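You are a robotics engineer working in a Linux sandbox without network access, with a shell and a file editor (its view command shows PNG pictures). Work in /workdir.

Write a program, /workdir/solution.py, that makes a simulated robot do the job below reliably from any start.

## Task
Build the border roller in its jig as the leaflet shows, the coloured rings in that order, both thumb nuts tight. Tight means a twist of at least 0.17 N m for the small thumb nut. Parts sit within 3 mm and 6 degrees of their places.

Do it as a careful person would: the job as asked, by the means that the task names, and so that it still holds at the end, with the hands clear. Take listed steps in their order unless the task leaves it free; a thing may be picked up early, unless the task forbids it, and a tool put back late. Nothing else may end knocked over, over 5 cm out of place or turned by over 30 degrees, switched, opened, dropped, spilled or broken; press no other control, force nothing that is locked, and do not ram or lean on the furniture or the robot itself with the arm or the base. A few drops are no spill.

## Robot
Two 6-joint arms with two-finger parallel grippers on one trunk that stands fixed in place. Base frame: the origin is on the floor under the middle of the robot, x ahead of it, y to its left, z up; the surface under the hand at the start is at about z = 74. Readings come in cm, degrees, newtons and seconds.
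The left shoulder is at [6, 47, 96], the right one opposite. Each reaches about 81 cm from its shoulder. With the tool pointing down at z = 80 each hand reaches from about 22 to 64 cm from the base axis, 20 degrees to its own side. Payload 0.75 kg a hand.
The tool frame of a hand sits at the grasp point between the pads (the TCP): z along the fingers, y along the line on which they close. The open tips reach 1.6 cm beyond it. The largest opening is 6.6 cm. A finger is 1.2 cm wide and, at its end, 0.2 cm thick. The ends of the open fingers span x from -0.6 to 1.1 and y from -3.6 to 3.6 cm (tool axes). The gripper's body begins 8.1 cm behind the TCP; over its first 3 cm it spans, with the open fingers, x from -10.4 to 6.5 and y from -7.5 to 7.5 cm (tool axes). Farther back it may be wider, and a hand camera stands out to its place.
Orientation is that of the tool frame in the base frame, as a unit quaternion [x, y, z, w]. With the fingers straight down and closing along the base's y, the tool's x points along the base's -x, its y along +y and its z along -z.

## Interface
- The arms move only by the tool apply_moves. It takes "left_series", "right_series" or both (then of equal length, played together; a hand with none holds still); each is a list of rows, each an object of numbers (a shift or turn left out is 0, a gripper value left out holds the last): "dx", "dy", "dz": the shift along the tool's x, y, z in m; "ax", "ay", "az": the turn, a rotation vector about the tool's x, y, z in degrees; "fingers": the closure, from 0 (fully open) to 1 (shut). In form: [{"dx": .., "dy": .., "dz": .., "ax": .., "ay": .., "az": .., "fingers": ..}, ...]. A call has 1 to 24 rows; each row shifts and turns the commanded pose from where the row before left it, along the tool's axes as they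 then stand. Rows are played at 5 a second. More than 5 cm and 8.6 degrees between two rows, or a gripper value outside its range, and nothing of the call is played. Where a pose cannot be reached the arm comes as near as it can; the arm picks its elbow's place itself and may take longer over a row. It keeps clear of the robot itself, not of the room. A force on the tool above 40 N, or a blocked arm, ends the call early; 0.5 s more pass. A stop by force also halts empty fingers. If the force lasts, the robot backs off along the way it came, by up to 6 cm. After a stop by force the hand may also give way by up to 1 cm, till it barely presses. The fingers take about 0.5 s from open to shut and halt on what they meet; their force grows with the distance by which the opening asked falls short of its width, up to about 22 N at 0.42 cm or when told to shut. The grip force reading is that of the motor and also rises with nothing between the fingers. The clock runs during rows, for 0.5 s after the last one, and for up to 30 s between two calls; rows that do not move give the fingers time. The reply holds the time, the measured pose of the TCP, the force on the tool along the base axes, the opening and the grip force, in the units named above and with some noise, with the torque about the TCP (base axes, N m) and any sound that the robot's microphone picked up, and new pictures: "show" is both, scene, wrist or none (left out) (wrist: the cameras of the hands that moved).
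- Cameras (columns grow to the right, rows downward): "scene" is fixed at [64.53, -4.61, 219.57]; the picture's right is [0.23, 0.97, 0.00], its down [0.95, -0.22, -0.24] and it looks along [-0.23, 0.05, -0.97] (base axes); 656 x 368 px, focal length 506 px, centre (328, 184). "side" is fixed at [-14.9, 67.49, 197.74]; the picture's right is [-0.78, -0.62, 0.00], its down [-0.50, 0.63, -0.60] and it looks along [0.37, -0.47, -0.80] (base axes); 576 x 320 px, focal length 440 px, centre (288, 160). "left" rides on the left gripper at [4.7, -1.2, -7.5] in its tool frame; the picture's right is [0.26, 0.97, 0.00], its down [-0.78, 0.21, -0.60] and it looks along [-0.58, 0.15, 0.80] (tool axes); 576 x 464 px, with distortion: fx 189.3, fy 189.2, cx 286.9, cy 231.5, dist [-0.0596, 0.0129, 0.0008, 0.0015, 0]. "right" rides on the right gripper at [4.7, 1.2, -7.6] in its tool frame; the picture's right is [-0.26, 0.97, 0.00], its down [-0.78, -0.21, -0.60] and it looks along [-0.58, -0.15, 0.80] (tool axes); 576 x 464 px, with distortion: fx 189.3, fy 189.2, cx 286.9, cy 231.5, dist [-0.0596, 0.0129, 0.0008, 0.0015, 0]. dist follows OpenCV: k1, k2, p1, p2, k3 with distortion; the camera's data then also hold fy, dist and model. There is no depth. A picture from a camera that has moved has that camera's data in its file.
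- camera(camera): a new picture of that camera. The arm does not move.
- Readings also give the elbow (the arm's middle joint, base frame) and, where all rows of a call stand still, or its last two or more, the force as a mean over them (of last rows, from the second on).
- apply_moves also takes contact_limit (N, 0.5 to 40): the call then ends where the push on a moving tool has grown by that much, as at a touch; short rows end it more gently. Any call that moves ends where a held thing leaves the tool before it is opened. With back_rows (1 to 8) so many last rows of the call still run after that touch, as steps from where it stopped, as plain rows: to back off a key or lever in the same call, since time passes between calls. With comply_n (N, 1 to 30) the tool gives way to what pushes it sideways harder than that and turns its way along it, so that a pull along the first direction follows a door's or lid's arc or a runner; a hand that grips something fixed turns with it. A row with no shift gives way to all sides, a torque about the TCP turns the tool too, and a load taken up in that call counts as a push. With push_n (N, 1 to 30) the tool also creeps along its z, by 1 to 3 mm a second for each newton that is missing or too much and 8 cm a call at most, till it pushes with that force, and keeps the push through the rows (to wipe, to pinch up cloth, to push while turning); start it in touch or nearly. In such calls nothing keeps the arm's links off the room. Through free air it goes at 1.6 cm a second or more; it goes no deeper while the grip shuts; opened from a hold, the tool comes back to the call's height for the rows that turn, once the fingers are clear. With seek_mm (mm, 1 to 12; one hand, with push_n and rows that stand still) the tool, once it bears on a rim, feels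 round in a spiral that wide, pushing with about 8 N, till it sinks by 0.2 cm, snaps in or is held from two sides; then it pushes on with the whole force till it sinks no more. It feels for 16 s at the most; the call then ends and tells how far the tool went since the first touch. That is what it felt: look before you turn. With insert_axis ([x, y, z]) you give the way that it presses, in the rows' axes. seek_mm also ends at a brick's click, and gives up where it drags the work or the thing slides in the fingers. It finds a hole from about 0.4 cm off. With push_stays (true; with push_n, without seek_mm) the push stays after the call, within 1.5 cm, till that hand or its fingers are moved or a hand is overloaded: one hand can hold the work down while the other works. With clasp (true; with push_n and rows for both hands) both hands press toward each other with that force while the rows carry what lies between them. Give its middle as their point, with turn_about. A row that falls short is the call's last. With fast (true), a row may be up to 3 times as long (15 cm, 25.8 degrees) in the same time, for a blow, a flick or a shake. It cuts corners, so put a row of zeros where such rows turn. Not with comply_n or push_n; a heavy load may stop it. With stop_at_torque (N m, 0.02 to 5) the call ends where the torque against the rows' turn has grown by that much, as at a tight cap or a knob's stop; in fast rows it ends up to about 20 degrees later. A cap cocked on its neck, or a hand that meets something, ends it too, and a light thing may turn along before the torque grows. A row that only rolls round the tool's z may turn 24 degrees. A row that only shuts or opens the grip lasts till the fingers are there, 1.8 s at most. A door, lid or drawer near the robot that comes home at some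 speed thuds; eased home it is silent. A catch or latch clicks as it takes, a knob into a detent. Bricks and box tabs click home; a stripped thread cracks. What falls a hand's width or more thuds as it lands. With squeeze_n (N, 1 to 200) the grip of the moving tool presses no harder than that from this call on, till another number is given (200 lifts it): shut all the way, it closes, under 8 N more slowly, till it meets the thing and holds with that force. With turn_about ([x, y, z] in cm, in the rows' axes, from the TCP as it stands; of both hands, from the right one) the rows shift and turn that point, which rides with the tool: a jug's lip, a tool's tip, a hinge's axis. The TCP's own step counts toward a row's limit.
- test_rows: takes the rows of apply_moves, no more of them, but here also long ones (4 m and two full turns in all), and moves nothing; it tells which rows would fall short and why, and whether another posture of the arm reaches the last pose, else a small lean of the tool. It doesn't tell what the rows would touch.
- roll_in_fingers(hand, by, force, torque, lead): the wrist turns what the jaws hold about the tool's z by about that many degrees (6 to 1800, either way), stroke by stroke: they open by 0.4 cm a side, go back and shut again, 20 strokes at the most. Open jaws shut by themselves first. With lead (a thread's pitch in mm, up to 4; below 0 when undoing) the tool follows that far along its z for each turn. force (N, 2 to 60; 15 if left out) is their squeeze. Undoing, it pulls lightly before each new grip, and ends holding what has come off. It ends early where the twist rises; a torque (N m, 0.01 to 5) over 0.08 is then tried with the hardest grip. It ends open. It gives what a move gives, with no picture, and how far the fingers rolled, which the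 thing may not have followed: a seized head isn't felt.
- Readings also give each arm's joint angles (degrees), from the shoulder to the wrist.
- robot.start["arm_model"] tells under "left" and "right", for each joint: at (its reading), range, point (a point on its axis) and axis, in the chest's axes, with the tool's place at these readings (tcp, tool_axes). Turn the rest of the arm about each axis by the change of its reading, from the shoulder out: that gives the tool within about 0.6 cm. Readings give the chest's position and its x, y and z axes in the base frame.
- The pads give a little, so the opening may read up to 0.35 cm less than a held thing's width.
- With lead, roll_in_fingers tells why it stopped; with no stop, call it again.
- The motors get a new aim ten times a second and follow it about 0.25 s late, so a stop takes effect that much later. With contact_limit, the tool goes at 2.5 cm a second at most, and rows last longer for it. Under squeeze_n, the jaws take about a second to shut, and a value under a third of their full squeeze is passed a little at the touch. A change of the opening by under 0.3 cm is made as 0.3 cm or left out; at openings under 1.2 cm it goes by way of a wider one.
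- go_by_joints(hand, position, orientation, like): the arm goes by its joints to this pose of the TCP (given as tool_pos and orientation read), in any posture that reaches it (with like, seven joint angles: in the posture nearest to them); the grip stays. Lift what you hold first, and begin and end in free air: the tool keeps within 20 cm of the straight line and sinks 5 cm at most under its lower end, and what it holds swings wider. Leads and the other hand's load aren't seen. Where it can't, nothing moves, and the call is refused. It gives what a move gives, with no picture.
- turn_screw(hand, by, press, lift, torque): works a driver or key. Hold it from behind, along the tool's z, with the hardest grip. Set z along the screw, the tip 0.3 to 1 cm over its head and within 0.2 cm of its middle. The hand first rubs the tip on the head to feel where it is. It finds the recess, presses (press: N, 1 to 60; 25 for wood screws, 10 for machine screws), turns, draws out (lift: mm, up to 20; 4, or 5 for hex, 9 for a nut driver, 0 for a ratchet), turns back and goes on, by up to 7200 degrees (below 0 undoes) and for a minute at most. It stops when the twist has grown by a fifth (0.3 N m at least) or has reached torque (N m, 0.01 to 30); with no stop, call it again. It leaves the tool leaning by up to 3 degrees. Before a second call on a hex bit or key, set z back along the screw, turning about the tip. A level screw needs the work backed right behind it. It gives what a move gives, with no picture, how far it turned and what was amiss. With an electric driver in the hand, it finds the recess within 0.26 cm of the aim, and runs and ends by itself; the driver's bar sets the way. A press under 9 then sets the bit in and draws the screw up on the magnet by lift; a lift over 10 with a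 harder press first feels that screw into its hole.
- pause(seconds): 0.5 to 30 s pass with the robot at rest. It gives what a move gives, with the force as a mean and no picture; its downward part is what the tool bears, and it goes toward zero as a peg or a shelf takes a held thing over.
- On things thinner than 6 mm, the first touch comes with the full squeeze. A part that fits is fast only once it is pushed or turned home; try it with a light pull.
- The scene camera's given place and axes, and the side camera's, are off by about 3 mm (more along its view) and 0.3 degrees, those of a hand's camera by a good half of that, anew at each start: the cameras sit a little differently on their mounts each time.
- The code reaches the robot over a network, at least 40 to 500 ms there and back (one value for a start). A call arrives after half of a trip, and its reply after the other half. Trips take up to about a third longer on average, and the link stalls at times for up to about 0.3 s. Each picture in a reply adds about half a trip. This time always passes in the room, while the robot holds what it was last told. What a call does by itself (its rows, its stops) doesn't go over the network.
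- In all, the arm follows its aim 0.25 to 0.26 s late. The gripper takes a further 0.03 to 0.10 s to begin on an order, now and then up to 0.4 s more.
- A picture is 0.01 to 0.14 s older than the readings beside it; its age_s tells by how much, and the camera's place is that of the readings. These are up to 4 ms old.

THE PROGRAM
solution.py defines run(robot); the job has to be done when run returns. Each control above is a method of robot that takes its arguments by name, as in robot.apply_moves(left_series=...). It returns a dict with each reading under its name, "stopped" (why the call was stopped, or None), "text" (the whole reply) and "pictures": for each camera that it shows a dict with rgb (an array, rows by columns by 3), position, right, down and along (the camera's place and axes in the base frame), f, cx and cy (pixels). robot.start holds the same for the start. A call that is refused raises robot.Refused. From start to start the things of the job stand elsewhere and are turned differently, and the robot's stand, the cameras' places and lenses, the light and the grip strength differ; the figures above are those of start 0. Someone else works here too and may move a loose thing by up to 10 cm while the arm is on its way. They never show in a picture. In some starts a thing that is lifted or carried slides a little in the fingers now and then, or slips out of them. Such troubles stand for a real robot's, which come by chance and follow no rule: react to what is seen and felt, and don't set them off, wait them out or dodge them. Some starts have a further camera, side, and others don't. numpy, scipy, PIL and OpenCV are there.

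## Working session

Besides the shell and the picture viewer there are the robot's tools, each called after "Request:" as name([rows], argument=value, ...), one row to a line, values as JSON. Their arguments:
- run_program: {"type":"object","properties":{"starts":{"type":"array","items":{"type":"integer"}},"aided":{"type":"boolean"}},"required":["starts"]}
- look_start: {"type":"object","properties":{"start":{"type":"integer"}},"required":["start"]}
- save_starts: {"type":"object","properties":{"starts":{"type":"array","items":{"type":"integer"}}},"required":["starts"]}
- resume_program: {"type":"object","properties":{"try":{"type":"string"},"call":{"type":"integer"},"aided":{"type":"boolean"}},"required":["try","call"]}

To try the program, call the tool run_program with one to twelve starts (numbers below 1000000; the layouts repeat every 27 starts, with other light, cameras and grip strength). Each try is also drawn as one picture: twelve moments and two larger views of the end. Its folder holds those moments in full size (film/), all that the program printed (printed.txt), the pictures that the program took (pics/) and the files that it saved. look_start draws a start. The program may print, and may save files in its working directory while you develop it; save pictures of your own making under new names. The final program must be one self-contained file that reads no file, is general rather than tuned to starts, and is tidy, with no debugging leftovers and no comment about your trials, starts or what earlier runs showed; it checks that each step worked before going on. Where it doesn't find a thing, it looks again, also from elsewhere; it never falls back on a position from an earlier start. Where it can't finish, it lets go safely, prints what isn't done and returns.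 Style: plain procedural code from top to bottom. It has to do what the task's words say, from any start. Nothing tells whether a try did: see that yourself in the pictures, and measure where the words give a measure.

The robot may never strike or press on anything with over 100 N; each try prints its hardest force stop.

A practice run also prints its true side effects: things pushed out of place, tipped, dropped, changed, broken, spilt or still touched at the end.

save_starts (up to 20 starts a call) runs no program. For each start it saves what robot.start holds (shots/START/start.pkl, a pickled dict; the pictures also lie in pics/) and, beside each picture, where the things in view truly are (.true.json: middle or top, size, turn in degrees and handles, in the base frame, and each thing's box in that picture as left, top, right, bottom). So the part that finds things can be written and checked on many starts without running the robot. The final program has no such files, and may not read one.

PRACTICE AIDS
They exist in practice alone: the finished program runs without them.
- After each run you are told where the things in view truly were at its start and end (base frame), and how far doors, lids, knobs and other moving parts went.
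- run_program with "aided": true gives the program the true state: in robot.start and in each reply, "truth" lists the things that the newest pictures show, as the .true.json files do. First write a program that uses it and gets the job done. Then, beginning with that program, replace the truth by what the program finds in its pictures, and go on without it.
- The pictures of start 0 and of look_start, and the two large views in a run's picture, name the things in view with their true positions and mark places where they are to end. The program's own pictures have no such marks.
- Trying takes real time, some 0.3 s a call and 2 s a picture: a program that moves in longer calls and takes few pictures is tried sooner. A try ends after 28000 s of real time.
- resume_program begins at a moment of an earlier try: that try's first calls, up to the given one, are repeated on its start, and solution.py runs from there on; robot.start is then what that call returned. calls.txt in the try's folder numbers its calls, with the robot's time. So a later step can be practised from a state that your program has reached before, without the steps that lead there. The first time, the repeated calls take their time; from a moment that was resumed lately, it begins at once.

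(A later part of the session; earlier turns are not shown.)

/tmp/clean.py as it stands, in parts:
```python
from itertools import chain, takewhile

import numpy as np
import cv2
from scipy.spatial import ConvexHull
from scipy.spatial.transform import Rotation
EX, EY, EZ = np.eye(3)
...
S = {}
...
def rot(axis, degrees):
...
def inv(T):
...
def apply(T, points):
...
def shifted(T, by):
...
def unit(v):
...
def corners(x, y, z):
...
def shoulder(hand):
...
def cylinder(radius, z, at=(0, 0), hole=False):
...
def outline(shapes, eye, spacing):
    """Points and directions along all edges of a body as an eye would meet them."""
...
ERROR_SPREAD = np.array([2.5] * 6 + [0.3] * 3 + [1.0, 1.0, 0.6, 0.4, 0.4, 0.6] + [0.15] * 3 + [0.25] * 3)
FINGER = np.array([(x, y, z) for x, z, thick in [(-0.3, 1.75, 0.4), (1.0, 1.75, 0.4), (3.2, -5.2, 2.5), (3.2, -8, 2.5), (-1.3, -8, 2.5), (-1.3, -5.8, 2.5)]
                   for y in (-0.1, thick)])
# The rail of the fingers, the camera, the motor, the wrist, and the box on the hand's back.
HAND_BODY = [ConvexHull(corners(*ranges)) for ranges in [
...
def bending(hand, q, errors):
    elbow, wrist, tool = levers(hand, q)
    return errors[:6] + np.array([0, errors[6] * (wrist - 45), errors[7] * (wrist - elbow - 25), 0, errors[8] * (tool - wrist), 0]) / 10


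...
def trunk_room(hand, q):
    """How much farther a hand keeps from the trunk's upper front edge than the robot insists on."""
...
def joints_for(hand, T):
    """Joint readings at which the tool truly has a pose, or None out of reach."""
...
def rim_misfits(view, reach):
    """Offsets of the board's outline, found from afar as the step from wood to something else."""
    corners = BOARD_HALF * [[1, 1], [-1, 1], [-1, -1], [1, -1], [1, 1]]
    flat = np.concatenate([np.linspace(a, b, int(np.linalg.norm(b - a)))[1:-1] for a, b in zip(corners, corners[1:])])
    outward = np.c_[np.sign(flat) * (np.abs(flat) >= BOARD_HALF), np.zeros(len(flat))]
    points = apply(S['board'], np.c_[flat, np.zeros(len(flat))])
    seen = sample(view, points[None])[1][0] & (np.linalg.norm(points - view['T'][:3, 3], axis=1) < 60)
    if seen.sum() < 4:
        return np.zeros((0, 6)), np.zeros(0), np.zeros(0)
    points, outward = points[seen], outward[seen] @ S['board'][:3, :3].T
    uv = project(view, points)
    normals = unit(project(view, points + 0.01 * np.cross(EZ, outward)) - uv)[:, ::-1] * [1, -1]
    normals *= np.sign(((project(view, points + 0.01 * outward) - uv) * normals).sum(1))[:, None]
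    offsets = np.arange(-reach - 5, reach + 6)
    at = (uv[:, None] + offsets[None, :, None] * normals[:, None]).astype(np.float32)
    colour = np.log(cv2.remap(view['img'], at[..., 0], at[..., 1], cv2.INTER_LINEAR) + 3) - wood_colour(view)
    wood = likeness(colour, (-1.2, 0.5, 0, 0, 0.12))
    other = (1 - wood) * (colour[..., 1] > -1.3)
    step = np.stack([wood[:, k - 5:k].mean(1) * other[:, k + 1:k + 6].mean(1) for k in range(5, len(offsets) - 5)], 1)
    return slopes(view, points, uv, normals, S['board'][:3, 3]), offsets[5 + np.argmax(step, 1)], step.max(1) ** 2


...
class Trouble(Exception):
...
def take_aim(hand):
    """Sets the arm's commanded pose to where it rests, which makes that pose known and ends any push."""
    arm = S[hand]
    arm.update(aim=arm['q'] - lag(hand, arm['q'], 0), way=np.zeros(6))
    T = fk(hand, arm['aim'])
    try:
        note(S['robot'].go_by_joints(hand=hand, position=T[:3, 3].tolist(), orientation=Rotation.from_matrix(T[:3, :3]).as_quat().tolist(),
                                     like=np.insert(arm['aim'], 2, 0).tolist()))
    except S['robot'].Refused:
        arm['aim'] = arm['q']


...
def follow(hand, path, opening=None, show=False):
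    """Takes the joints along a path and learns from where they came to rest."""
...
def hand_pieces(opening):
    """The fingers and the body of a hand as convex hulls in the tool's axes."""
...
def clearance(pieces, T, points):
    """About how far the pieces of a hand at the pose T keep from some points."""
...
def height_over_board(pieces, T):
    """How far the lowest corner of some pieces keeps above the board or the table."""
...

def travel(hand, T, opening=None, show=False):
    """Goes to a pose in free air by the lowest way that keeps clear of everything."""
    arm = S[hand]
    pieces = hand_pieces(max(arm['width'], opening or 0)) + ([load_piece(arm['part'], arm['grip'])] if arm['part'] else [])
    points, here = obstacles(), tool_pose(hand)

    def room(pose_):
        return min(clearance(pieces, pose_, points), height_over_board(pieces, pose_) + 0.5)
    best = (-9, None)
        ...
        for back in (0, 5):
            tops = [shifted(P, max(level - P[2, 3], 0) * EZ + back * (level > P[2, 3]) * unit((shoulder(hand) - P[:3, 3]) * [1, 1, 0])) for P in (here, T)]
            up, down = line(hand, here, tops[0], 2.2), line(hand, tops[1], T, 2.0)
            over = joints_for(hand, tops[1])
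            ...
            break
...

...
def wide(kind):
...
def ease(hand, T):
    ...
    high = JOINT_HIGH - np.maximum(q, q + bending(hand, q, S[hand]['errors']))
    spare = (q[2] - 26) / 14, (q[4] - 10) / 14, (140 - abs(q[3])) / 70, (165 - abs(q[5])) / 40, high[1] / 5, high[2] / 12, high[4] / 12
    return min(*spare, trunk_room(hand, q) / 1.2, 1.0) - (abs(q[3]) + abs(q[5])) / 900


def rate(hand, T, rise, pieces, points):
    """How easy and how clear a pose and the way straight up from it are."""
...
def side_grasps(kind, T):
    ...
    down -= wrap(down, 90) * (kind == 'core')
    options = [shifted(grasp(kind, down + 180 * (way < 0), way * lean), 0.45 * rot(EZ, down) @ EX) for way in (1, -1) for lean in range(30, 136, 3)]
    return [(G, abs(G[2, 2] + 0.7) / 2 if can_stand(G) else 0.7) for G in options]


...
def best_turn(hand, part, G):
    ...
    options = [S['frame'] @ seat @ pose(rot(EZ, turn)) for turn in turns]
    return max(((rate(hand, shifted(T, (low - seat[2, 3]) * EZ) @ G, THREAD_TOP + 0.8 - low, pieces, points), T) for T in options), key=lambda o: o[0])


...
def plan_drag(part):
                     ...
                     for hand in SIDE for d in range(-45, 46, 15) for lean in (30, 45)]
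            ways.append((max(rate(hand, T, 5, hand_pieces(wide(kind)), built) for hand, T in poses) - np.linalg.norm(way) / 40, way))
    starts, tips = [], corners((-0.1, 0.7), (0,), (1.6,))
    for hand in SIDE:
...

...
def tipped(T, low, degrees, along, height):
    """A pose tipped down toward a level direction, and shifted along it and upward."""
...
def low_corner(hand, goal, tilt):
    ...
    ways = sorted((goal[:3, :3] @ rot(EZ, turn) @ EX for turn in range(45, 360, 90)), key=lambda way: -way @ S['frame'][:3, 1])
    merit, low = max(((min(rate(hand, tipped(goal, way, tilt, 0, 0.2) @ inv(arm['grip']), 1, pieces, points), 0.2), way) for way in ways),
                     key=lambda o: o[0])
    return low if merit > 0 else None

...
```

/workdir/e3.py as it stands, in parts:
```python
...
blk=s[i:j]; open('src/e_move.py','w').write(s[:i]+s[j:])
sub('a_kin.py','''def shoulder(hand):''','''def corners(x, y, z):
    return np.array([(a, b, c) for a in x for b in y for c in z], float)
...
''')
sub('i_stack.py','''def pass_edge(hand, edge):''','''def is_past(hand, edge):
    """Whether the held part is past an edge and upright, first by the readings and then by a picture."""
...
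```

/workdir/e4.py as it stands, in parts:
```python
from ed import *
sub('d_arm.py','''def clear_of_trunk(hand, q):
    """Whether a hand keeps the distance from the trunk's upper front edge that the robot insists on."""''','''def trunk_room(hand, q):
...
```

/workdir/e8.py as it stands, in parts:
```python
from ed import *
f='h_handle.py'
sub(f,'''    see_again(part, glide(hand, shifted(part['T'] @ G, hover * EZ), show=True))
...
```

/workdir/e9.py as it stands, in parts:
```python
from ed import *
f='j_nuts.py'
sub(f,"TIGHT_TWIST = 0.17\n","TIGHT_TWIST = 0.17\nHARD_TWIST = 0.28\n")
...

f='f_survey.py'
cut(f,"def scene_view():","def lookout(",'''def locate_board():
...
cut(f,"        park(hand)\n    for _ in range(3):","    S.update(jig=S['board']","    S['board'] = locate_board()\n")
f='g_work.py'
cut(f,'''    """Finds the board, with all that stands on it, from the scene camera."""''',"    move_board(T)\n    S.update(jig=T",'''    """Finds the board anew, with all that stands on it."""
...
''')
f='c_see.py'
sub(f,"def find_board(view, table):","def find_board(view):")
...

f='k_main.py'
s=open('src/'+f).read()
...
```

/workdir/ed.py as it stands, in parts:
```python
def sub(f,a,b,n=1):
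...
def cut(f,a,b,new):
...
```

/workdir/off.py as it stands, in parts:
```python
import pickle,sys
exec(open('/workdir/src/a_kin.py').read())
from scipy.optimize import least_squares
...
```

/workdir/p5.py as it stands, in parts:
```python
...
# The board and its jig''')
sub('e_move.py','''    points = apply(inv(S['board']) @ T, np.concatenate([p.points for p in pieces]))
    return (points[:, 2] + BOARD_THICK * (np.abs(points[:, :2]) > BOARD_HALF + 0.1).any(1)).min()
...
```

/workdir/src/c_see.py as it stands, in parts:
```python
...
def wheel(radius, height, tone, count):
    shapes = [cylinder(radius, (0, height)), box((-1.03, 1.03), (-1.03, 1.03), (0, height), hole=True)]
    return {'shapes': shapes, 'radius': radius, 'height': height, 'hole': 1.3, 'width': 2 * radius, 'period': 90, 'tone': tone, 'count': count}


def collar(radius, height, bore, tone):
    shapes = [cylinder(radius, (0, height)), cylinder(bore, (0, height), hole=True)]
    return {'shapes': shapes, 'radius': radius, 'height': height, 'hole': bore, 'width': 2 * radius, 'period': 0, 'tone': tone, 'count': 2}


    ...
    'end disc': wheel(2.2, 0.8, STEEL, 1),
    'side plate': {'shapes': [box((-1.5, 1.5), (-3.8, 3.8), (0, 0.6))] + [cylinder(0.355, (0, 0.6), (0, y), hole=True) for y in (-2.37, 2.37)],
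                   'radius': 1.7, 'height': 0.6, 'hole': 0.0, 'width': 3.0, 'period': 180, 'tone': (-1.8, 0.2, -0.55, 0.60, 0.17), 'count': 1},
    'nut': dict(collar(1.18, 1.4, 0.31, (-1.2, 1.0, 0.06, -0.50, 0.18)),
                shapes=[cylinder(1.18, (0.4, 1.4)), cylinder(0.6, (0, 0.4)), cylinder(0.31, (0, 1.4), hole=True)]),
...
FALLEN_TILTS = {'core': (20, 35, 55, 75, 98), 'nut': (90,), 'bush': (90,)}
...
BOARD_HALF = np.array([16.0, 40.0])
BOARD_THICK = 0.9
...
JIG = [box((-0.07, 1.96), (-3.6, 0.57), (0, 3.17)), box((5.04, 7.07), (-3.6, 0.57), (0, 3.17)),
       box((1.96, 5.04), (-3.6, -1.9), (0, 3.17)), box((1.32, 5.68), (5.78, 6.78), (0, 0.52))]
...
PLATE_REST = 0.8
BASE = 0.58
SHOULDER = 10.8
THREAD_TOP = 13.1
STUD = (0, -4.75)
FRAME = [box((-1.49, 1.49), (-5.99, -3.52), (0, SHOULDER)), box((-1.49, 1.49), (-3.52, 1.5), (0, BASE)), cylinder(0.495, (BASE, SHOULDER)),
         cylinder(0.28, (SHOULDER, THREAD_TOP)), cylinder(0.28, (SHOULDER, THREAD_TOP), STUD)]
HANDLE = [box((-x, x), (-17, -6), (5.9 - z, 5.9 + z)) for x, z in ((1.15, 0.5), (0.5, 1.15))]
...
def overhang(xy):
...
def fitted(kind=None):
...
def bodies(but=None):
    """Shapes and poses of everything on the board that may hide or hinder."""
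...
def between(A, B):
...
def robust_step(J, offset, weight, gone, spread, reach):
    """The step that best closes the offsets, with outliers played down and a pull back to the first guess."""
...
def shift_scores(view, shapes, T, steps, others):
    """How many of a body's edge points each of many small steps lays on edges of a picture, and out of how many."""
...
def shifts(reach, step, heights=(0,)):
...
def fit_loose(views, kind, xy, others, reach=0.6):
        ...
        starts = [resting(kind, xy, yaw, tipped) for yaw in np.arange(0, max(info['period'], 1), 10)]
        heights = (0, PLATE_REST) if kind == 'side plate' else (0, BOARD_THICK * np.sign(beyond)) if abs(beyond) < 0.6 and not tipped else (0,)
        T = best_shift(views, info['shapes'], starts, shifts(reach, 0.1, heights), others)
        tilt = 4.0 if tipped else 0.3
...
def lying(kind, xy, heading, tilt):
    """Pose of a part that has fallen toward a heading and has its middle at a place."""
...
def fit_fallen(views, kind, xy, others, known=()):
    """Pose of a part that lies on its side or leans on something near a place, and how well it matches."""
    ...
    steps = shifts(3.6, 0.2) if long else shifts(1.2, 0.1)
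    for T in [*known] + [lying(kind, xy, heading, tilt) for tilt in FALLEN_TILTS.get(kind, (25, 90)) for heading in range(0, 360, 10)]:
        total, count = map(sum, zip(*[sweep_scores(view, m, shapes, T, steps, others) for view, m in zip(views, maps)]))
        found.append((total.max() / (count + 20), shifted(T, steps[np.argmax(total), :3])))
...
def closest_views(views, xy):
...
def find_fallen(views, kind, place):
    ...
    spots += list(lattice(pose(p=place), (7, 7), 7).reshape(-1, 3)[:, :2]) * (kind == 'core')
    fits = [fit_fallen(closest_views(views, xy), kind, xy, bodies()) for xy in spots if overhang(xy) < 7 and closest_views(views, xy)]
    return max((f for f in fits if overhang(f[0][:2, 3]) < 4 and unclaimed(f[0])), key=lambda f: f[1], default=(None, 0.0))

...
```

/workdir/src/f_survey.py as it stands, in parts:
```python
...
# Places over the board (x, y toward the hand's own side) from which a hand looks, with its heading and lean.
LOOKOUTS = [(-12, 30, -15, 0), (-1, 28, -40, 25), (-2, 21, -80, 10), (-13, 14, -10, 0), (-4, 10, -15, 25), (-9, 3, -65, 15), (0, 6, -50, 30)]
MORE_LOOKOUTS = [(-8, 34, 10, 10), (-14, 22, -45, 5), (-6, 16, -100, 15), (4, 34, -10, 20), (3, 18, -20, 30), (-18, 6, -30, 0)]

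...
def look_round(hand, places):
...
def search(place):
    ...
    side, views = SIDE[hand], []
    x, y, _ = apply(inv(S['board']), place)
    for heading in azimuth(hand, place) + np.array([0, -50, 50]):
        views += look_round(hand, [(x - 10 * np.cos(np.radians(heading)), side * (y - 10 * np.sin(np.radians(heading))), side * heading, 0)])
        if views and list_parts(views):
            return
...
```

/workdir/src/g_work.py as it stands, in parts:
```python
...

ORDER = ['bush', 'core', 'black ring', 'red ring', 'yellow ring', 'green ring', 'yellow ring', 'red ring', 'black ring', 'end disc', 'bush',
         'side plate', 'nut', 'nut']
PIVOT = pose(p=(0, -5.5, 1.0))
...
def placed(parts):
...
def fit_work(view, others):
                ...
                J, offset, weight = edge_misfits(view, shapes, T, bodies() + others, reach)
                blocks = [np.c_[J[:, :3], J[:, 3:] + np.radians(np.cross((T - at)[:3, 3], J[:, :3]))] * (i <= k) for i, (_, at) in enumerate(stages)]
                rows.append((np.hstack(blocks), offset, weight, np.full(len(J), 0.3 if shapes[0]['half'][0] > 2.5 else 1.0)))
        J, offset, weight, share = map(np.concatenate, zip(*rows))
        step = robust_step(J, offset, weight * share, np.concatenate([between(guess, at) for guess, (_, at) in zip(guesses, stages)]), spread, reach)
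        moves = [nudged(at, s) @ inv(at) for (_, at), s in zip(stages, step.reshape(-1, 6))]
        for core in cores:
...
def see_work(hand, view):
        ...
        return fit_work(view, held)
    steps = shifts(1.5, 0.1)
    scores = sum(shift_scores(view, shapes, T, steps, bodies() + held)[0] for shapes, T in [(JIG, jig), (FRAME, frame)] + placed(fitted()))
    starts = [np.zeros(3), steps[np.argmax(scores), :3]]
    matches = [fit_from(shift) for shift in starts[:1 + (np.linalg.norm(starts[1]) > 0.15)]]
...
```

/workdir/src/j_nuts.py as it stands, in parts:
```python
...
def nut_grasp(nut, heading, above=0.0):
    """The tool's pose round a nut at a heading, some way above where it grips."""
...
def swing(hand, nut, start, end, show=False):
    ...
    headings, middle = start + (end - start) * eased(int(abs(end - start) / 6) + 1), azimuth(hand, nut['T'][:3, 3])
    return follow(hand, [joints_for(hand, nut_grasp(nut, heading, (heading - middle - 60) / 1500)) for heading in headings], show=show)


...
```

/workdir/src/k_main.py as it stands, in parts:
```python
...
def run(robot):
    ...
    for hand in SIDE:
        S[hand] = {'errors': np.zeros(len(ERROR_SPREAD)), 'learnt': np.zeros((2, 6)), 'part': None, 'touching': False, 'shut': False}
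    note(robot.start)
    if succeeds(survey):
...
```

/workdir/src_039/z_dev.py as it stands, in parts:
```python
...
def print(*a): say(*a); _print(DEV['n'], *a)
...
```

```bash
cd /workdir && cp -r src src_pre_tidy && cat > e10.py <<'EOF'
from ed import *
f='a_kin.py'
sub(f,"from itertools import chain, takewhile\n\nimport numpy as np\nimport cv2\n",'''"""Builds the border roller in its jig and tightens both thumb nuts.

The hand cameras first measure the arms' own errors against the board and find the parts by colour and outline.
Each part is then taken, measured in the fingers, threaded on in the leaflet's order and checked on its seat.
Lengths are in cm and angles in degrees; poses are 4 x 4 matrices in the base frame unless told otherwise.
"""
from itertools import chain, takewhile

import cv2
import numpy as np
''')
sub(f,"S = {}\n","# What is known during a run: the robot, the poses of board, jig and frame, the parts, and the state of each arm.\nS = {}\n")
f='c_see.py'
sub(f,"'hole': 1.3, 'width': 2 * radius, 'period': 90,","'hole': 1.3, 'width': 2 * radius,\n            'period': 90,")
sub(f,"'hole': bore, 'width': 2 * radius, 'period': 0,","'hole': bore, 'width': 2 * radius,\n            'period': 0,")
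sub(f,"(0, 0.6))] + [cylinder(0.355","(0, 0.6))]\n                   + [cylinder(0.355")
sub(f,"'period': 180, 'tone': (-1.8","'period': 180,\n                   'tone': (-1.8")
sub(f,"(0, BASE)), cylinder(0.495, (BASE, SHOULDER)),\n         cylinder(0.28, (SHOULDER","(0, BASE)),\n         cylinder(0.495, (BASE, SHOULDER)), cylinder(0.28, (SHOULDER")
sub(f,"        heights = (0, PLATE_REST) if kind == 'side plate' else (0, BOARD_THICK * np.sign(beyond)) if abs(beyond) < 0.6 and not tipped else (0,)\n",
"""        heights = (0, BOARD_THICK * np.sign(beyond)) if abs(beyond) < 0.6 and not tipped else (0,)
        if kind == 'side plate':
            heights = (0, PLATE_REST)
""")
sub(f,"    for T in [*known] + [lying(kind, xy, heading, tilt) for tilt in FALLEN_TILTS.get(kind, (25, 90)) for heading in range(0, 360, 10)]:\n",
"""    guesses = [lying(kind, xy, heading, tilt) for tilt in FALLEN_TILTS.get(kind, (25, 90)) for heading in range(0, 360, 10)]
    for T in [*known] + guesses:
""")
sub(f,"    fits = [fit_fallen(closest_views(views, xy), kind, xy, bodies()) for xy in spots if overhang(xy) < 7 and closest_views(views, xy)]\n",
"""    spots = [xy for xy in spots if overhang(xy) < 7 and closest_views(views, xy)]
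    fits = [fit_fallen(closest_views(views, xy), kind, xy, bodies()) for xy in spots]
""")
f='d_arm.py'
cut(f,"FINGER = np.array(","# The rail",'''FINGER_PROFILE = [(-0.3, 1.75, 0.4), (1.0, 1.75, 0.4), (3.2, -5.2, 2.5), (3.2, -8, 2.5), (-1.3, -8, 2.5), (-1.3, -5.8, 2.5)]
FINGER = np.array([(x, y, z) for x, z, thick in FINGER_PROFILE for y in (-0.1, thick)])
''')
sub(f,"    return errors[:6] + np.array([0, errors[6] * (wrist - 45), errors[7] * (wrist - elbow - 25), 0, errors[8] * (tool - wrist), 0]) / 10\n",
"""    bends = errors[6:9] * [wrist - 45, wrist - elbow - 25, tool - wrist] / 10
    return errors[:6] + np.array([0, bends[0], bends[1], 0, bends[2], 0])
""")
sub(f,"    corners = BOARD_HALF * [[1, 1]","    loop = BOARD_HALF * [[1, 1]")
sub(f,"zip(corners, corners[1:])","zip(loop, loop[1:])")
f='e_move.py'
sub(f,"position=T[:3, 3].tolist(), orientation=Rotation.from_matrix(T[:3, :3]).as_quat().tolist(),\n                                     like=np.insert(arm['aim'], 2, 0).tolist()))",
"position=T[:3, 3].tolist(), like=np.insert(arm['aim'], 2, 0).tolist(),\n                                     orientation=Rotation.from_matrix(T[:3, :3]).as_quat().tolist()))")
sub(f,"            tops = [shifted(P, max(level - P[2, 3], 0) * EZ + back * (level > P[2, 3]) * unit((shoulder(hand) - P[:3, 3]) * [1, 1, 0])) for P in (here, T)]\n",
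"            tops = [raised(hand, P, level, back) for P in (here, T)]\n")
sub(f,"def travel(",'''def raised(hand, T, level, back):
    """A tool pose brought up to a level and drawn back toward the shoulder, unless it is that high already."""
    if T[2, 3] >= level:
        return T
    return shifted(T, (level - T[2, 3]) * EZ + back * unit((shoulder(hand) - T[:3, 3]) * [1, 1, 0]))


def travel(''')
sub(f,"    def room(pose_):\n        return min(clearance(pieces, pose_, points), height_over_board(pieces, pose_) + 0.5)","    def room(P):\n        return min(clearance(pieces, P, points), height_over_board(pieces, P) + 0.5)")
f='f_survey.py'
sub(f,"(-4, 10, -15, 25), (-9, 3","(-4, 10, -15, 25),\n            (-9, 3")
sub(f,"""        views += look_round(hand, [(x - 10 * np.cos(np.radians(heading)), side * (y - 10 * np.sin(np.radians(heading))), side * heading, 0)])
""","""        x, y, _ = apply(inv(S['board']), place) - 10 * rot(EZ, heading) @ EX
        views += look_round(hand, [(x, side * y, side * heading, 0)])
""")
sub(f,"    x, y, _ = apply(inv(S['board']), place)\n","")
f='g_work.py'
sub(f,"'black ring', 'end disc', 'bush',\n         'side plate'","'black ring',\n         'end disc', 'bush', 'side plate'")
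sub(f,"J[:, :3]))] * (i <= k) for i, (_, at) in enumerate(stages)]","J[:, :3]))] * (i <= k)\n                          for i, (_, at) in enumerate(stages)]")
sub(f,"        step = robust_step(J, offset, weight * share, np.concatenate([between(guess, at) for guess, (_, at) in zip(guesses, stages)]), spread, reach)\n",
"""        gone = np.concatenate([between(guess, at) for guess, (_, at) in zip(guesses, stages)])
        step = robust_step(J, offset, weight * share, gone, spread, reach)
""")
sub(f,"""    steps = shifts(1.5, 0.1)
    scores = sum(shift_scores(view, shapes, T, steps, bodies() + held)[0] for shapes, T in [(JIG, jig), (FRAME, frame)] + placed(fitted()))
""","""    steps, things = shifts(1.5, 0.1), [(JIG, jig), (FRAME, frame)] + placed(fitted())
    scores = sum(shift_scores(view, shapes, T, steps, bodies() + held)[0] for shapes, T in things)
""")
f='h_handle.py'
sub(f,"""    spare = (q[2] - 26) / 14, (q[4] - 10) / 14, (140 - abs(q[3])) / 70, (165 - abs(q[5])) / 40, high[1] / 5, high[2] / 12, high[4] / 12
    return min(*spare, trunk_room(hand, q) / 1.2, 1.0)""","""    spare = [(q[2] - 26) / 14, (q[4] - 10) / 14, (140 - abs(q[3])) / 70, (165 - abs(q[5])) / 40,
             high[1] / 5, high[2] / 12, high[4] / 12, trunk_room(hand, q) / 1.2]
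    return min(*spare, 1.0)""")
sub(f,"@ EX) for way in (1, -1) for lean in range(30, 136, 3)]","@ EX)\n               for way in (1, -1) for lean in range(30, 136, 3)]")
sub(f,"    return max(((rate(hand, shifted(T, (low - seat[2, 3]) * EZ) @ G, THREAD_TOP + 0.8 - low, pieces, points), T) for T in options), key=lambda o: o[0])\n",
"""    rated = [(rate(hand, shifted(T, (low - seat[2, 3]) * EZ) @ G, THREAD_TOP + 0.8 - low, pieces, points), T) for T in options]
    return max(rated, key=lambda o: o[0])
""")
sub(f,"            ways.append((max(rate(hand, T, 5, hand_pieces(wide(kind)), built) for hand, T in poses) - np.linalg.norm(way) / 40, way))\n",
"""            gain = max(rate(hand, T, 5, hand_pieces(wide(kind)), built) for hand, T in poses)
            ways.append((gain - np.linalg.norm(way) / 40, way))
""")
f='i_stack.py'
cut(f,"    merit, low = max(((min(rate(","    return low if merit","""    rated = [(min(rate(hand, tipped(goal, way, tilt, 0, 0.2) @ inv(arm['grip']), 1, pieces, points), 0.2), way) for way in ways]
    merit, low = max(rated, key=lambda o: o[0])
""")
f='j_nuts.py'
sub(f,"    return follow(hand, [joints_for(hand, nut_grasp(nut, heading, (heading - middle - 60) / 1500)) for heading in headings], show=show)\n",
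"""    path = [joints_for(hand, nut_grasp(nut, heading, (heading - middle - 60) / 1500)) for heading in headings]
    return follow(hand, path, show=show)
""")
sub('k_main.py',"'learnt': np.zeros((2, 6)), 'part'","'learnt': np.zeros((2, 6)),\n                   'part'")
import glob
for g in sorted(glob.glob('src/[b-k]_*.py')):
    s=open(g).read(); open(g,'w').write('\n\n'+s.strip('\n')+'\n')
s=open('src/a_kin.py').read(); open('src/a_kin.py','w').write(s.strip('\n')+'\n')
EOF
python e10.py && cat src/[a-k]_*.py > /tmp/clean.py && python lint.py /tmp/clean.py && wc /tmp/clean.py && awk 'length>132' /tmp/clean.py | wc -l && grep -n "#" /tmp/clean.py | cut -c1-150 && python - <<'EOF'
import re
s=open('/tmp/clean.py').read()
print('blank runs >2:',len(re.findall(r'\n\n\n\n',s)),'trailing:',len(re.findall(r' +\n',s)))
import ast
names=[n.name for n in ast.parse(s).body if isinstance(n,ast.FunctionDef)]
print(len(names),[n for n in set(names) if names.count(n)>1])
print([n.name for n in ast.parse(s).body if isinstance(n,ast.FunctionDef) and not ast.get_docstring(n) and n.end_lineno-n.lineno>4])
EOF
```

```text
 2008 12837 92600 /tmp/clean.py
0
21:# What is known during a run: the robot, the poses of board, jig and frame, the parts, and the state of each arm.
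25:# ---------------------------------------------------------------- geometry
142:# ---------------------------------------------------------------- cameras
177:# ---------------------------------------------------------------- shapes and their edges
304:# ---------------------------------------------------------------- the things of the job
318:# A tone is the darkest and the brightest level, red over green, blue over green and the spread of these two,
319:# all as logarithms and measured against the wood of the board.
339:# The board and its jig, from the middle of the board's top; the frame, from the foot of its axle.
397:# ---------------------------------------------------------------- fitting shapes to pictures
550:# ---------------------------------------------------------------- finding things by their colour
664:# ---------------------------------------------------------------- the arms' errors
666:# Joint offsets (6), bending of shoulder, elbow and wrist (3), shift and turn of the arm's stand (6) and of its camera (6).
670:# The rail of the fingers, the camera, the motor, the wrist, and the box on the hand's back.
793:# ---------------------------------------------------------------- moving
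952:# ---------------------------------------------------------------- keeping clear
1025:# ---------------------------------------------------------------- looking round
1027:# Places over the board (x, y toward the hand's own side) from which a hand looks, with its heading and lean.
1144:# ---------------------------------------------------------------- measuring the work in the jig
1322:# ---------------------------------------------------------------- choosing how to take a part
1503:# ---------------------------------------------------------------- taking and putting down
1653:# ---------------------------------------------------------------- putting parts on the axle
1830:# ---------------------------------------------------------------- tightening the nuts
1920:# ---------------------------------------------------------------- the job
blank runs >2: 0 trailing: 0
190 []
['hand_view', 'run']
```

```bash
cd /workdir && ls && wc -l src/*.py && cat src/k_main.py
```

```text
__pycache__
build.sh
dev.py
dims.py
e1.py
e10.py
e2.py
e3.py
e4.py
e5.py
e6.py
e7.py
e8.py
e9.py
ed.py
errs.pkl
ev.py
kin0.py
lint.py
loc0.pkl
mos.py
off.py
oh.py
ov.py
p1.py
p2.py
p3.py
p4.py
p5.py
p6.py
p7.py
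p8.py
p9.py
pics
pl.sh
runs
shots
solution.py
src
src_033
src_039
src_old1
src_pre_tidy
start0
sv.py
t1.py
t10.py
t11.py
t12.py
t13.py
t14.py
t15.py
t16.py
t17.py
t18.py
t19.py
t2.py
t20.py
t21.py
t22.py
t23.py
t24.py
t25.py
t26.py
t27.py
t28.py
t29.py
t3.py
t30.py
t31.py
t32.py
t33.py
t34.py
t35.py
t36.py
t37.py
t38.py
t39.py
t4.py
t40.py
t41.py
t42.py
t43.py
t44.py
t45.py
t46.py
t47.py
t48.py
t49.py
t5.py
t50.py
t51.py
t52.py
t53.py
t54.py
t55.py
t56.py
t57.py
t58.pkl
t58.py
t59.py
t6.py
t60.py
t61.py
t7.py
t8.py
t9.py
tr.py
v
   139 src/a_kin.py
   162 src/b_edge.py
   360 src/c_see.py
   129 src/d_arm.py
   232 src/e_move.py
   119 src/f_survey.py
   178 src/g_work.py
   331 src/h_handle.py
   177 src/i_stack.py
    90 src/j_nuts.py
    91 src/k_main.py
    28 src/x_body.py
    44 src/x_exp.py
    14 src/x_hand.py
     3 src/x_res.py
     2 src/x_run.py
    86 src/x_survey.py
    48 src/x_topple.py
    58 src/x_topple2.py
    51 src/x_topple3.py
    73 src/z_dev.py
  2415 total


# ---------------------------------------------------------------- the job

def free_hands():
    """Empties the hands after a setback: what they hold is set down, and what has slipped out is looked for."""
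    for hand in SIDE:
        arm = S[hand]
        part, arm['touching'] = arm['part'], False
        if part and holds(hand, part['kind']):
            put_down(hand, free_spot(hand, part, inv(arm['grip'])))
        elif part or arm['shut']:
            let_go(hand)
            if part and not over_seat(part):
                lose(part)


def still_to_do():
    nuts = sum(nut.get('tight', False) for nut in fitted('nut'))
    return ['fit the ' + kind for kind in ORDER[len(fitted()):]] + ['tighten a nut'] * (2 - nuts)


def fit_next(kind):
    """Fits a part of a kind; one that is found nowhere on the table is looked for on the axle."""
    if missing(kind):
        S['parts'].append({'kind': kind, 'T': S['frame'] @ next_seat(kind), 'state': 'loose'})
    unchecked = [part for part in on_axle(kind) if not part.pop('stuck', False)]
    if unchecked:
        check_seat(unchecked[0])
    else:
        put_on(fetch(kind))


def next_step(setbacks):
    """Puts right what a setback has left, and then clears the ground behind the jig, tightens a nut or fits the next part."""
    free_hands()
    if S['astray']:
        find_board_again()
    if S['lost_at'] is not None or any(map(missing, ORDER[len(fitted()):][:1])):
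        place, S['lost_at'] = S['lost_at'], None
        search(S['board'][:3, 3] if place is None else place)
    awkward = hemmed_in() if len(fitted()) == 2 and setbacks < 6 else []
    slack = [nut for nut in fitted('nut') if not nut.get('tight')]
    if awkward:
        relocate(awkward[0])
    elif slack:
        tighten(slack[0])
    else:
        fit_next(ORDER[len(fitted())])


def withdraw(hand):
    """Opens a hand that is still over the work and parks it."""
    if not parked(hand):
        let_go(hand)
        lift(hand, 3)
        park(hand)


def succeeds(step, *arguments):
    """Takes a step and tells whether it went well; a fit or a plan that has no answer counts as a setback too."""
    try:
        step(*arguments)
    except (Trouble, ValueError) as trouble:
        print('Setback:', trouble)
        return False
    return True


def work():
    """Goes on step by step till the job is done or ten setbacks have come in a row."""
    setbacks = 0
    for _ in range(80):
        if not still_to_do() or setbacks > 9:
            break
        setbacks = 0 if succeeds(next_step, setbacks) else setbacks + 1
    succeeds(free_hands)
    for hand in SIDE:
        succeeds(withdraw, hand)


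def run(robot):
    S.clear()
    S.update(robot=robot, parts=[], misses=[], lost_at=None, astray=False, chance=np.random.default_rng(0))
    for hand in SIDE:
        S[hand] = {'errors': np.zeros(len(ERROR_SPREAD)), 'learnt': np.zeros((2, 6)),
                   'part': None, 'touching': False, 'shut': False}
    note(robot.start)
    if succeeds(survey):
        work()
    print('Not done: %s.' % ', '.join(still_to_do()) if still_to_do() else 'The roller is built and both nuts are tight.')
```

```bash
cd /workdir && cat src/a_kin.py src/b_edge.py
```

```text
"""Builds the border roller in its jig and tightens both thumb nuts.

The hand cameras first measure the arms' own errors against the board and find the parts by colour and outline.
Each part is then taken, measured in the fingers, threaded on in the leaflet's order and checked on its seat.
Lengths are in cm and angles in degrees; poses are 4 x 4 matrices in the base frame unless told otherwise.
"""
from itertools import chain, takewhile

import cv2
import numpy as np
from scipy.spatial import ConvexHull
from scipy.spatial.transform import Rotation

EX, EY, EZ = np.eye(3)
SIDE = {'left': 1, 'right': -1}
UPPER_ARM = np.array([5.955, 0.0, 30.0])
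FOREARM = 30.0
HAND = 19.99
JOINT_LOW = np.array([-170, -100, 24, -165, 8, -170.0])
JOINT_HIGH = np.array([170, 69.5, 165, 165, 122, 170.0])
# What is known during a run: the robot, the poses of board, jig and frame, the parts, and the state of each arm.
S = {}


# ---------------------------------------------------------------- geometry

def rot(axis, degrees):
    return cv2.Rodrigues(np.asarray(axis, float) * np.radians(degrees))[0]


def rotvec(R):
    return np.degrees(Rotation.from_matrix(R).as_rotvec())


def pose(R=np.eye(3), p=(0, 0, 0)):
    T = np.eye(4)
    T[:3, :3], T[:3, 3] = R, p
    return T


def inv(T):
    return np.linalg.inv(T)


def squared(T):
    """The pose T with its axes made exactly square to each other."""
    u, _, vt = np.linalg.svd(T[:3, :3])
    return pose(u @ vt, T[:3, 3])


def apply(T, points):
    return np.asarray(points, float) @ T[:3, :3].T + T[:3, 3]


def shifted(T, by):
    return pose(T[:3, :3], T[:3, 3] + by)


def unit(v):
    return v / np.maximum(np.linalg.norm(v, axis=-1, keepdims=True), 1e-9)


def wrap(angle, period=360.0):
    return (angle + period / 2) % period - period / 2


def leaning(heading, lean):
    """Tool orientation with level jaws whose fingers lean from straight down toward a heading."""
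    return rot(EZ, heading) @ rot(EY, 180 - lean)


def heading_of(T):
    return np.degrees(np.arctan2(-T[0, 1], T[1, 1]))


def like_before(T, before, period):
    """The pose T turned about its own axis, as far as that changes nothing, to be nearest to an earlier one."""
    x = T[:3, :3].T @ before[:3, 0]
    turn = np.degrees(np.arctan2(x[1], x[0]))
    return T @ pose(rot(EZ, turn - wrap(turn, period) if period else turn))


def corners(x, y, z):
    return np.array([(a, b, c) for a in x for b in y for c in z], float)


def shoulder(hand):
    return np.array([6.0, 47.0 * SIDE[hand], 96.0])


def azimuth(hand, place):
    return np.degrees(np.arctan2(place[1] - shoulder(hand)[1], place[0] - shoulder(hand)[0]))


def links(hand, q):
    """Elbow, wrist and tool pose at the joint angles q."""
    s = SIDE[hand]
    R = rot(EZ, -s * q[0]) @ rot(EY, q[1])
    elbow = shoulder(hand) + R @ UPPER_ARM
    R = R @ rot(EY, q[2])
    wrist = elbow + FOREARM * R[:, 2]
    R = R @ rot(EZ, -s * q[3]) @ rot(EY, q[4]) @ rot(EZ, -s * q[5])
    return elbow, wrist, pose(R, wrist + HAND * R[:, 2])


def fk(hand, q):
    return links(hand, q)[2]


def ik(hand, T):
    """Joint angles (elbow up) for a tool pose, or None beyond the arm's length."""
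    s = SIDE[hand]
    w = T[:3, 3] - HAND * T[:3, 2] - shoulder(hand)
    upper = np.linalg.norm(UPPER_ARM)
    crank = np.degrees(np.arctan2(UPPER_ARM[0], UPPER_ARM[2]))
    c = (w @ w - upper ** 2 - FOREARM ** 2) / (2 * upper * FOREARM)
    if abs(c) > 1:
        return None
    bend = np.arccos(c)
    heading = np.degrees(np.arctan2(w[1], w[0]))
    q1 = np.degrees(np.arctan2(np.hypot(w[0], w[1]), w[2]) - np.arctan2(FOREARM * np.sin(bend), upper + FOREARM * c)) - crank
    q2 = np.degrees(bend) + crank
    M = (rot(EZ, heading) @ rot(EY, q1 + q2)).T @ T[:3, :3]
    q3, q4, q5 = np.degrees([np.arctan2(M[1, 2], M[0, 2]), np.arccos(np.clip(M[2, 2], -1, 1)), np.arctan2(M[2, 1], -M[2, 0])])
    return np.array([-s * heading, q1, q2, -s * q3, q4, -s * q5])


def read_joints(hand, reply):
    """Joint angles that fit all the readings of an arm, finer than the rounded angles alone."""
    q0 = np.delete(np.array(reply[hand + '_joint angles'], float), 2)
    R = Rotation.from_quat(reply[hand + '_orientation']).as_matrix()

    def misfit(q):
        elbow, _, T = links(hand, q)
        return np.concatenate([(q - q0) / 0.035, (T[:3, 3] - reply[hand + '_tool_pos']) / 0.007,
                               (elbow - reply[hand + '_elbow']) / 0.012, rotvec(T[:3, :3] @ R.T) / 0.07])
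    r = misfit(q0)
    J = np.stack([(misfit(q0 + 0.01 * e) - r) / 0.01 for e in np.eye(6)], 1)
    return q0 - np.linalg.lstsq(J, r, rcond=None)[0]


# ---------------------------------------------------------------- cameras

def camera_pose(picture):
    return squared(pose(np.stack([picture['right'], picture['down'], picture['along']], 1), picture['position']))


def to_pixels(view, c):
    """Pixels of points given in the camera's axes."""
    z = np.maximum(c[..., 2], 0.05)
    x, y = c[..., 0] / z, c[..., 1] / z
    k1, k2, p1, p2, k3 = view['dist']
    r = np.minimum(x * x + y * y, 9.0)
    g = 1 + r * (k1 + r * (k2 + r * k3))
    x, y = x * g + 2 * p1 * x * y + p2 * (r + 2 * x * x), y * g + p1 * (r + 2 * y * y) + 2 * p2 * x * y
    return np.stack([x * view['K'][0, 0] + view['K'][0, 2], y * view['K'][1, 1] + view['K'][1, 2]], -1)


def project(view, points):
    return to_pixels(view, apply(inv(view['T']), points))


def in_picture(view, c, margin=4):
    uv = to_pixels(view, c)
    h, w = view['rgb'].shape[:2]
    inside = (uv[..., 0] > margin) & (uv[..., 0] < w - 1 - margin) & (uv[..., 1] > margin) & (uv[..., 1] < h - 1 - margin)
    return inside & (c[..., 2] > 1) & (np.hypot(c[..., 0], c[..., 1]) < 2.2 * c[..., 2])


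def make_view(picture, T):
    K = np.array([[picture['f'], 0, picture['cx']], [0, picture.get('fy', picture['f']), picture['cy']], [0, 0, 1.0]])
    rgb = np.asarray(picture['rgb'])[..., :3]
    return {'rgb': rgb, 'img': cv2.GaussianBlur(rgb.astype(np.float32), (0, 0), 0.6), 'K': K, 'T': T,
            'dist': np.array(picture.get('dist', np.zeros(5)), float), 'fingers': []}


# ---------------------------------------------------------------- shapes and their edges

def box(x, y, z, hole=False):
    """An upright box from its ranges in x, y and z."""
    r = np.array([x, y, z], float)
    return {'round': False, 'hole': hole, 'centre': r.mean(1), 'half': (r[:, 1] - r[:, 0]) / 2}


def cylinder(radius, z, at=(0, 0), hole=False):
    return {'round': True, 'hole': hole, 'centre': np.array([at[0], at[1], (z[0] + z[1]) / 2]),
            'half': np.array([radius, radius, (z[1] - z[0]) / 2])}


def crossing(shape, start, way, grow):
    """From where to where the lines start + t * way run inside a shape that is grown by a margin."""
    o, half = start - shape['centre'], shape['half'] + grow
    way = np.where(np.abs(way) < 1e-9, 1e-9, way)
    a, b = (-half - o) / way, (half - o) / way
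    t0, t1 = np.minimum(a, b), np.maximum(a, b)
    if not shape['round']:
        return t0.max(1), t1.min(1)
    A, B = (way[:, :2] ** 2).sum(1), (o[:, :2] * way[:, :2]).sum(1)
    disc = B * B - A * ((o[:, :2] ** 2).sum(1) - half[0] ** 2)
    root = np.sqrt(np.maximum(disc, 0))
    return np.maximum((-B - root) / A, t0[:, 2]), np.where(disc > 0, np.minimum((-B + root) / A, t1[:, 2]), -1e9)


def blocked(shapes, points, eye, grow):
    """Which lines of sight from points to the eye a body hides; all in the body's axes."""
    way = eye - points
    holes = [crossing(s, points, way, 0.02) for s in shapes if s['hole']] if grow < 0 else []
    hidden = np.zeros(len(points), bool)
    for shape in shapes:
        if not shape['hole']:
            t0, t1 = crossing(shape, points, way, grow)
            t0, t1 = np.maximum(t0, 0), np.minimum(t1, 1)
            hit = t1 > t0
            for h0, h1 in holes:
                hit &= ~((h0 <= t0) & (h1 >= t1))
            hidden |= hit
    return hidden


def behind_fingers(view, c):
    """Which points, given in the camera's axes, the fingers of its hand hide."""
    hidden = np.zeros(len(c), bool)
    for planes in view['fingers']:
        slope = c @ planes[:, :3].T
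        t = -planes[:, 3] / np.where(np.abs(slope) < 1e-9, 1e-9, slope)
        hidden |= np.where(slope < 0, t, 0).max(1) < np.where(slope > 0, t, 1).min(1).clip(max=1)
    return hidden


def outline(shapes, eye, spacing):
    """Points and directions along all edges of a body as an eye would meet them."""
    points, ways = [], []

    def line(a, b):
        length = np.linalg.norm(b - a)
        end = min(0.3, 0.8 * spacing / length)
        t = np.linspace(end, 1 - end, int(np.clip(length / spacing, 1, 60)))
        points.append(a + t[:, None] * (b - a))
        ways.append(np.tile((b - a) / length, (len(t), 1)))
    for shape in shapes:
        c, h = shape['centre'], shape['half']
        if shape['round']:
            a = np.linspace(0, 2 * np.pi, int(np.clip(2 * np.pi * h[0] / spacing, 10, 90)), endpoint=False)
            for z in (-h[2], h[2]):
                points.append(c + np.c_[h[0] * np.cos(a), h[0] * np.sin(a), np.full(len(a), z)])
                ways.append(np.c_[-np.sin(a), np.cos(a), 0 * a])
            d = (eye - c)[:2]
            if not shape['hole'] and np.linalg.norm(d) > 1.05 * h[0]:
                for a in np.arctan2(d[1], d[0]) + np.array([-1, 1]) * np.arccos(h[0] / np.linalg.norm(d)):
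                    rim = c + h[0] * np.array([np.cos(a), np.sin(a), 0])
                    line(rim - h[2] * EZ, rim + h[2] * EZ)
        else:
            for k in range(3):
                for a, b in ((1, 1), (1, -1), (-1, 1), (-1, -1)):
                    middle = c + np.roll([0, a, b], k) * h
                    line(middle - h * np.eye(3)[k], middle + h * np.eye(3)[k])
    return np.concatenate(points), np.concatenate(ways)


def visible_edges(view, shapes, Z, others=(), pixels=3.0):
    """Edge points of a body at the pose Z in the camera's axes that the camera sees: points, pixels, normals."""
    eye = inv(Z)[:3, 3]
    nearest = min(np.linalg.norm(eye - s['centre']) for s in shapes)
    points, ways = outline(shapes, eye, pixels * nearest / view['K'][0, 0])
    c = apply(Z, points)
    seen = in_picture(view, c) & ~blocked(shapes, points, eye, -0.015) & ~behind_fingers(view, c)
    for other, at in others:
        back = inv(at)
        seen &= ~blocked(other, apply(back, c), back[:3, 3], -0.015)
    points, ways, c = points[seen], ways[seen], c[seen]
    uv = to_pixels(view, c)
    along = unit(to_pixels(view, c + 0.01 * ways @ Z[:3, :3].T) - uv)
    return points, uv, along[:, ::-1] * [1, -1]


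def contrast_profiles(view, uv, normals, reach):
    """Strength of the colour step across each edge point, at offsets of half a pixel."""
    offsets = np.arange(-reach - 1, reach + 1.01, 0.5)
    along = normals[:, ::-1] * [1, -1]
    colour = 0
    for t in (-1, 0, 1):
        at = (uv[:, None] + offsets[None, :, None] * normals[:, None] + t * along[:, None]).astype(np.float32)
        colour = colour + cv2.remap(view['img'], at[..., 0], at[..., 1], cv2.INTER_CUBIC, borderMode=cv2.BORDER_REPLICATE) / 3
    step = colour[:, 2:] - colour[:, :-2]
    grey = step.mean(-1, keepdims=True)
    return offsets[1:-1], np.linalg.norm(grey + 2 * (step - grey), axis=-1)


def find_edges(view, uv, normals, reach):
    """Offset of the likeliest edge along each normal, and how far it can be trusted."""
    offsets, strength = contrast_profiles(view, uv, normals, reach)
    peak = (strength[:, 1:-1] >= strength[:, :-2]) & (strength[:, 1:-1] > strength[:, 2:])
    merit = np.sqrt(strength[:, 1:-1]) * np.exp(-0.5 * (offsets[1:-1] / (0.7 * reach)) ** 2) * peak
    i, k = np.argmax(merit, 1) + 1, np.arange(len(uv))
    a, b, c = strength[k, i - 1], strength[k, i], strength[k, i + 1]
    offset = offsets[i] + 0.5 * np.clip(0.5 * (a - c) / np.minimum(a - 2 * b + c, -1e-6), -1, 1)
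    gap = uv[None] - uv[:, None]
    across = np.abs(np.einsum('ijk,ik->ij', gap, normals))
    beside = np.abs(np.einsum('ijk,ik->ij', gap, normals[:, ::-1] * [1, -1]))
    crowded = ((across > 0.7) & (across < 2.8) & (beside < 2.0) & (np.abs(normals @ normals.T) > 0.8)).any(1)
    return offset, peak.any(1) * b ** 2 / (b ** 2 + 25) * np.where(crowded, 0.08, 1.0)
```

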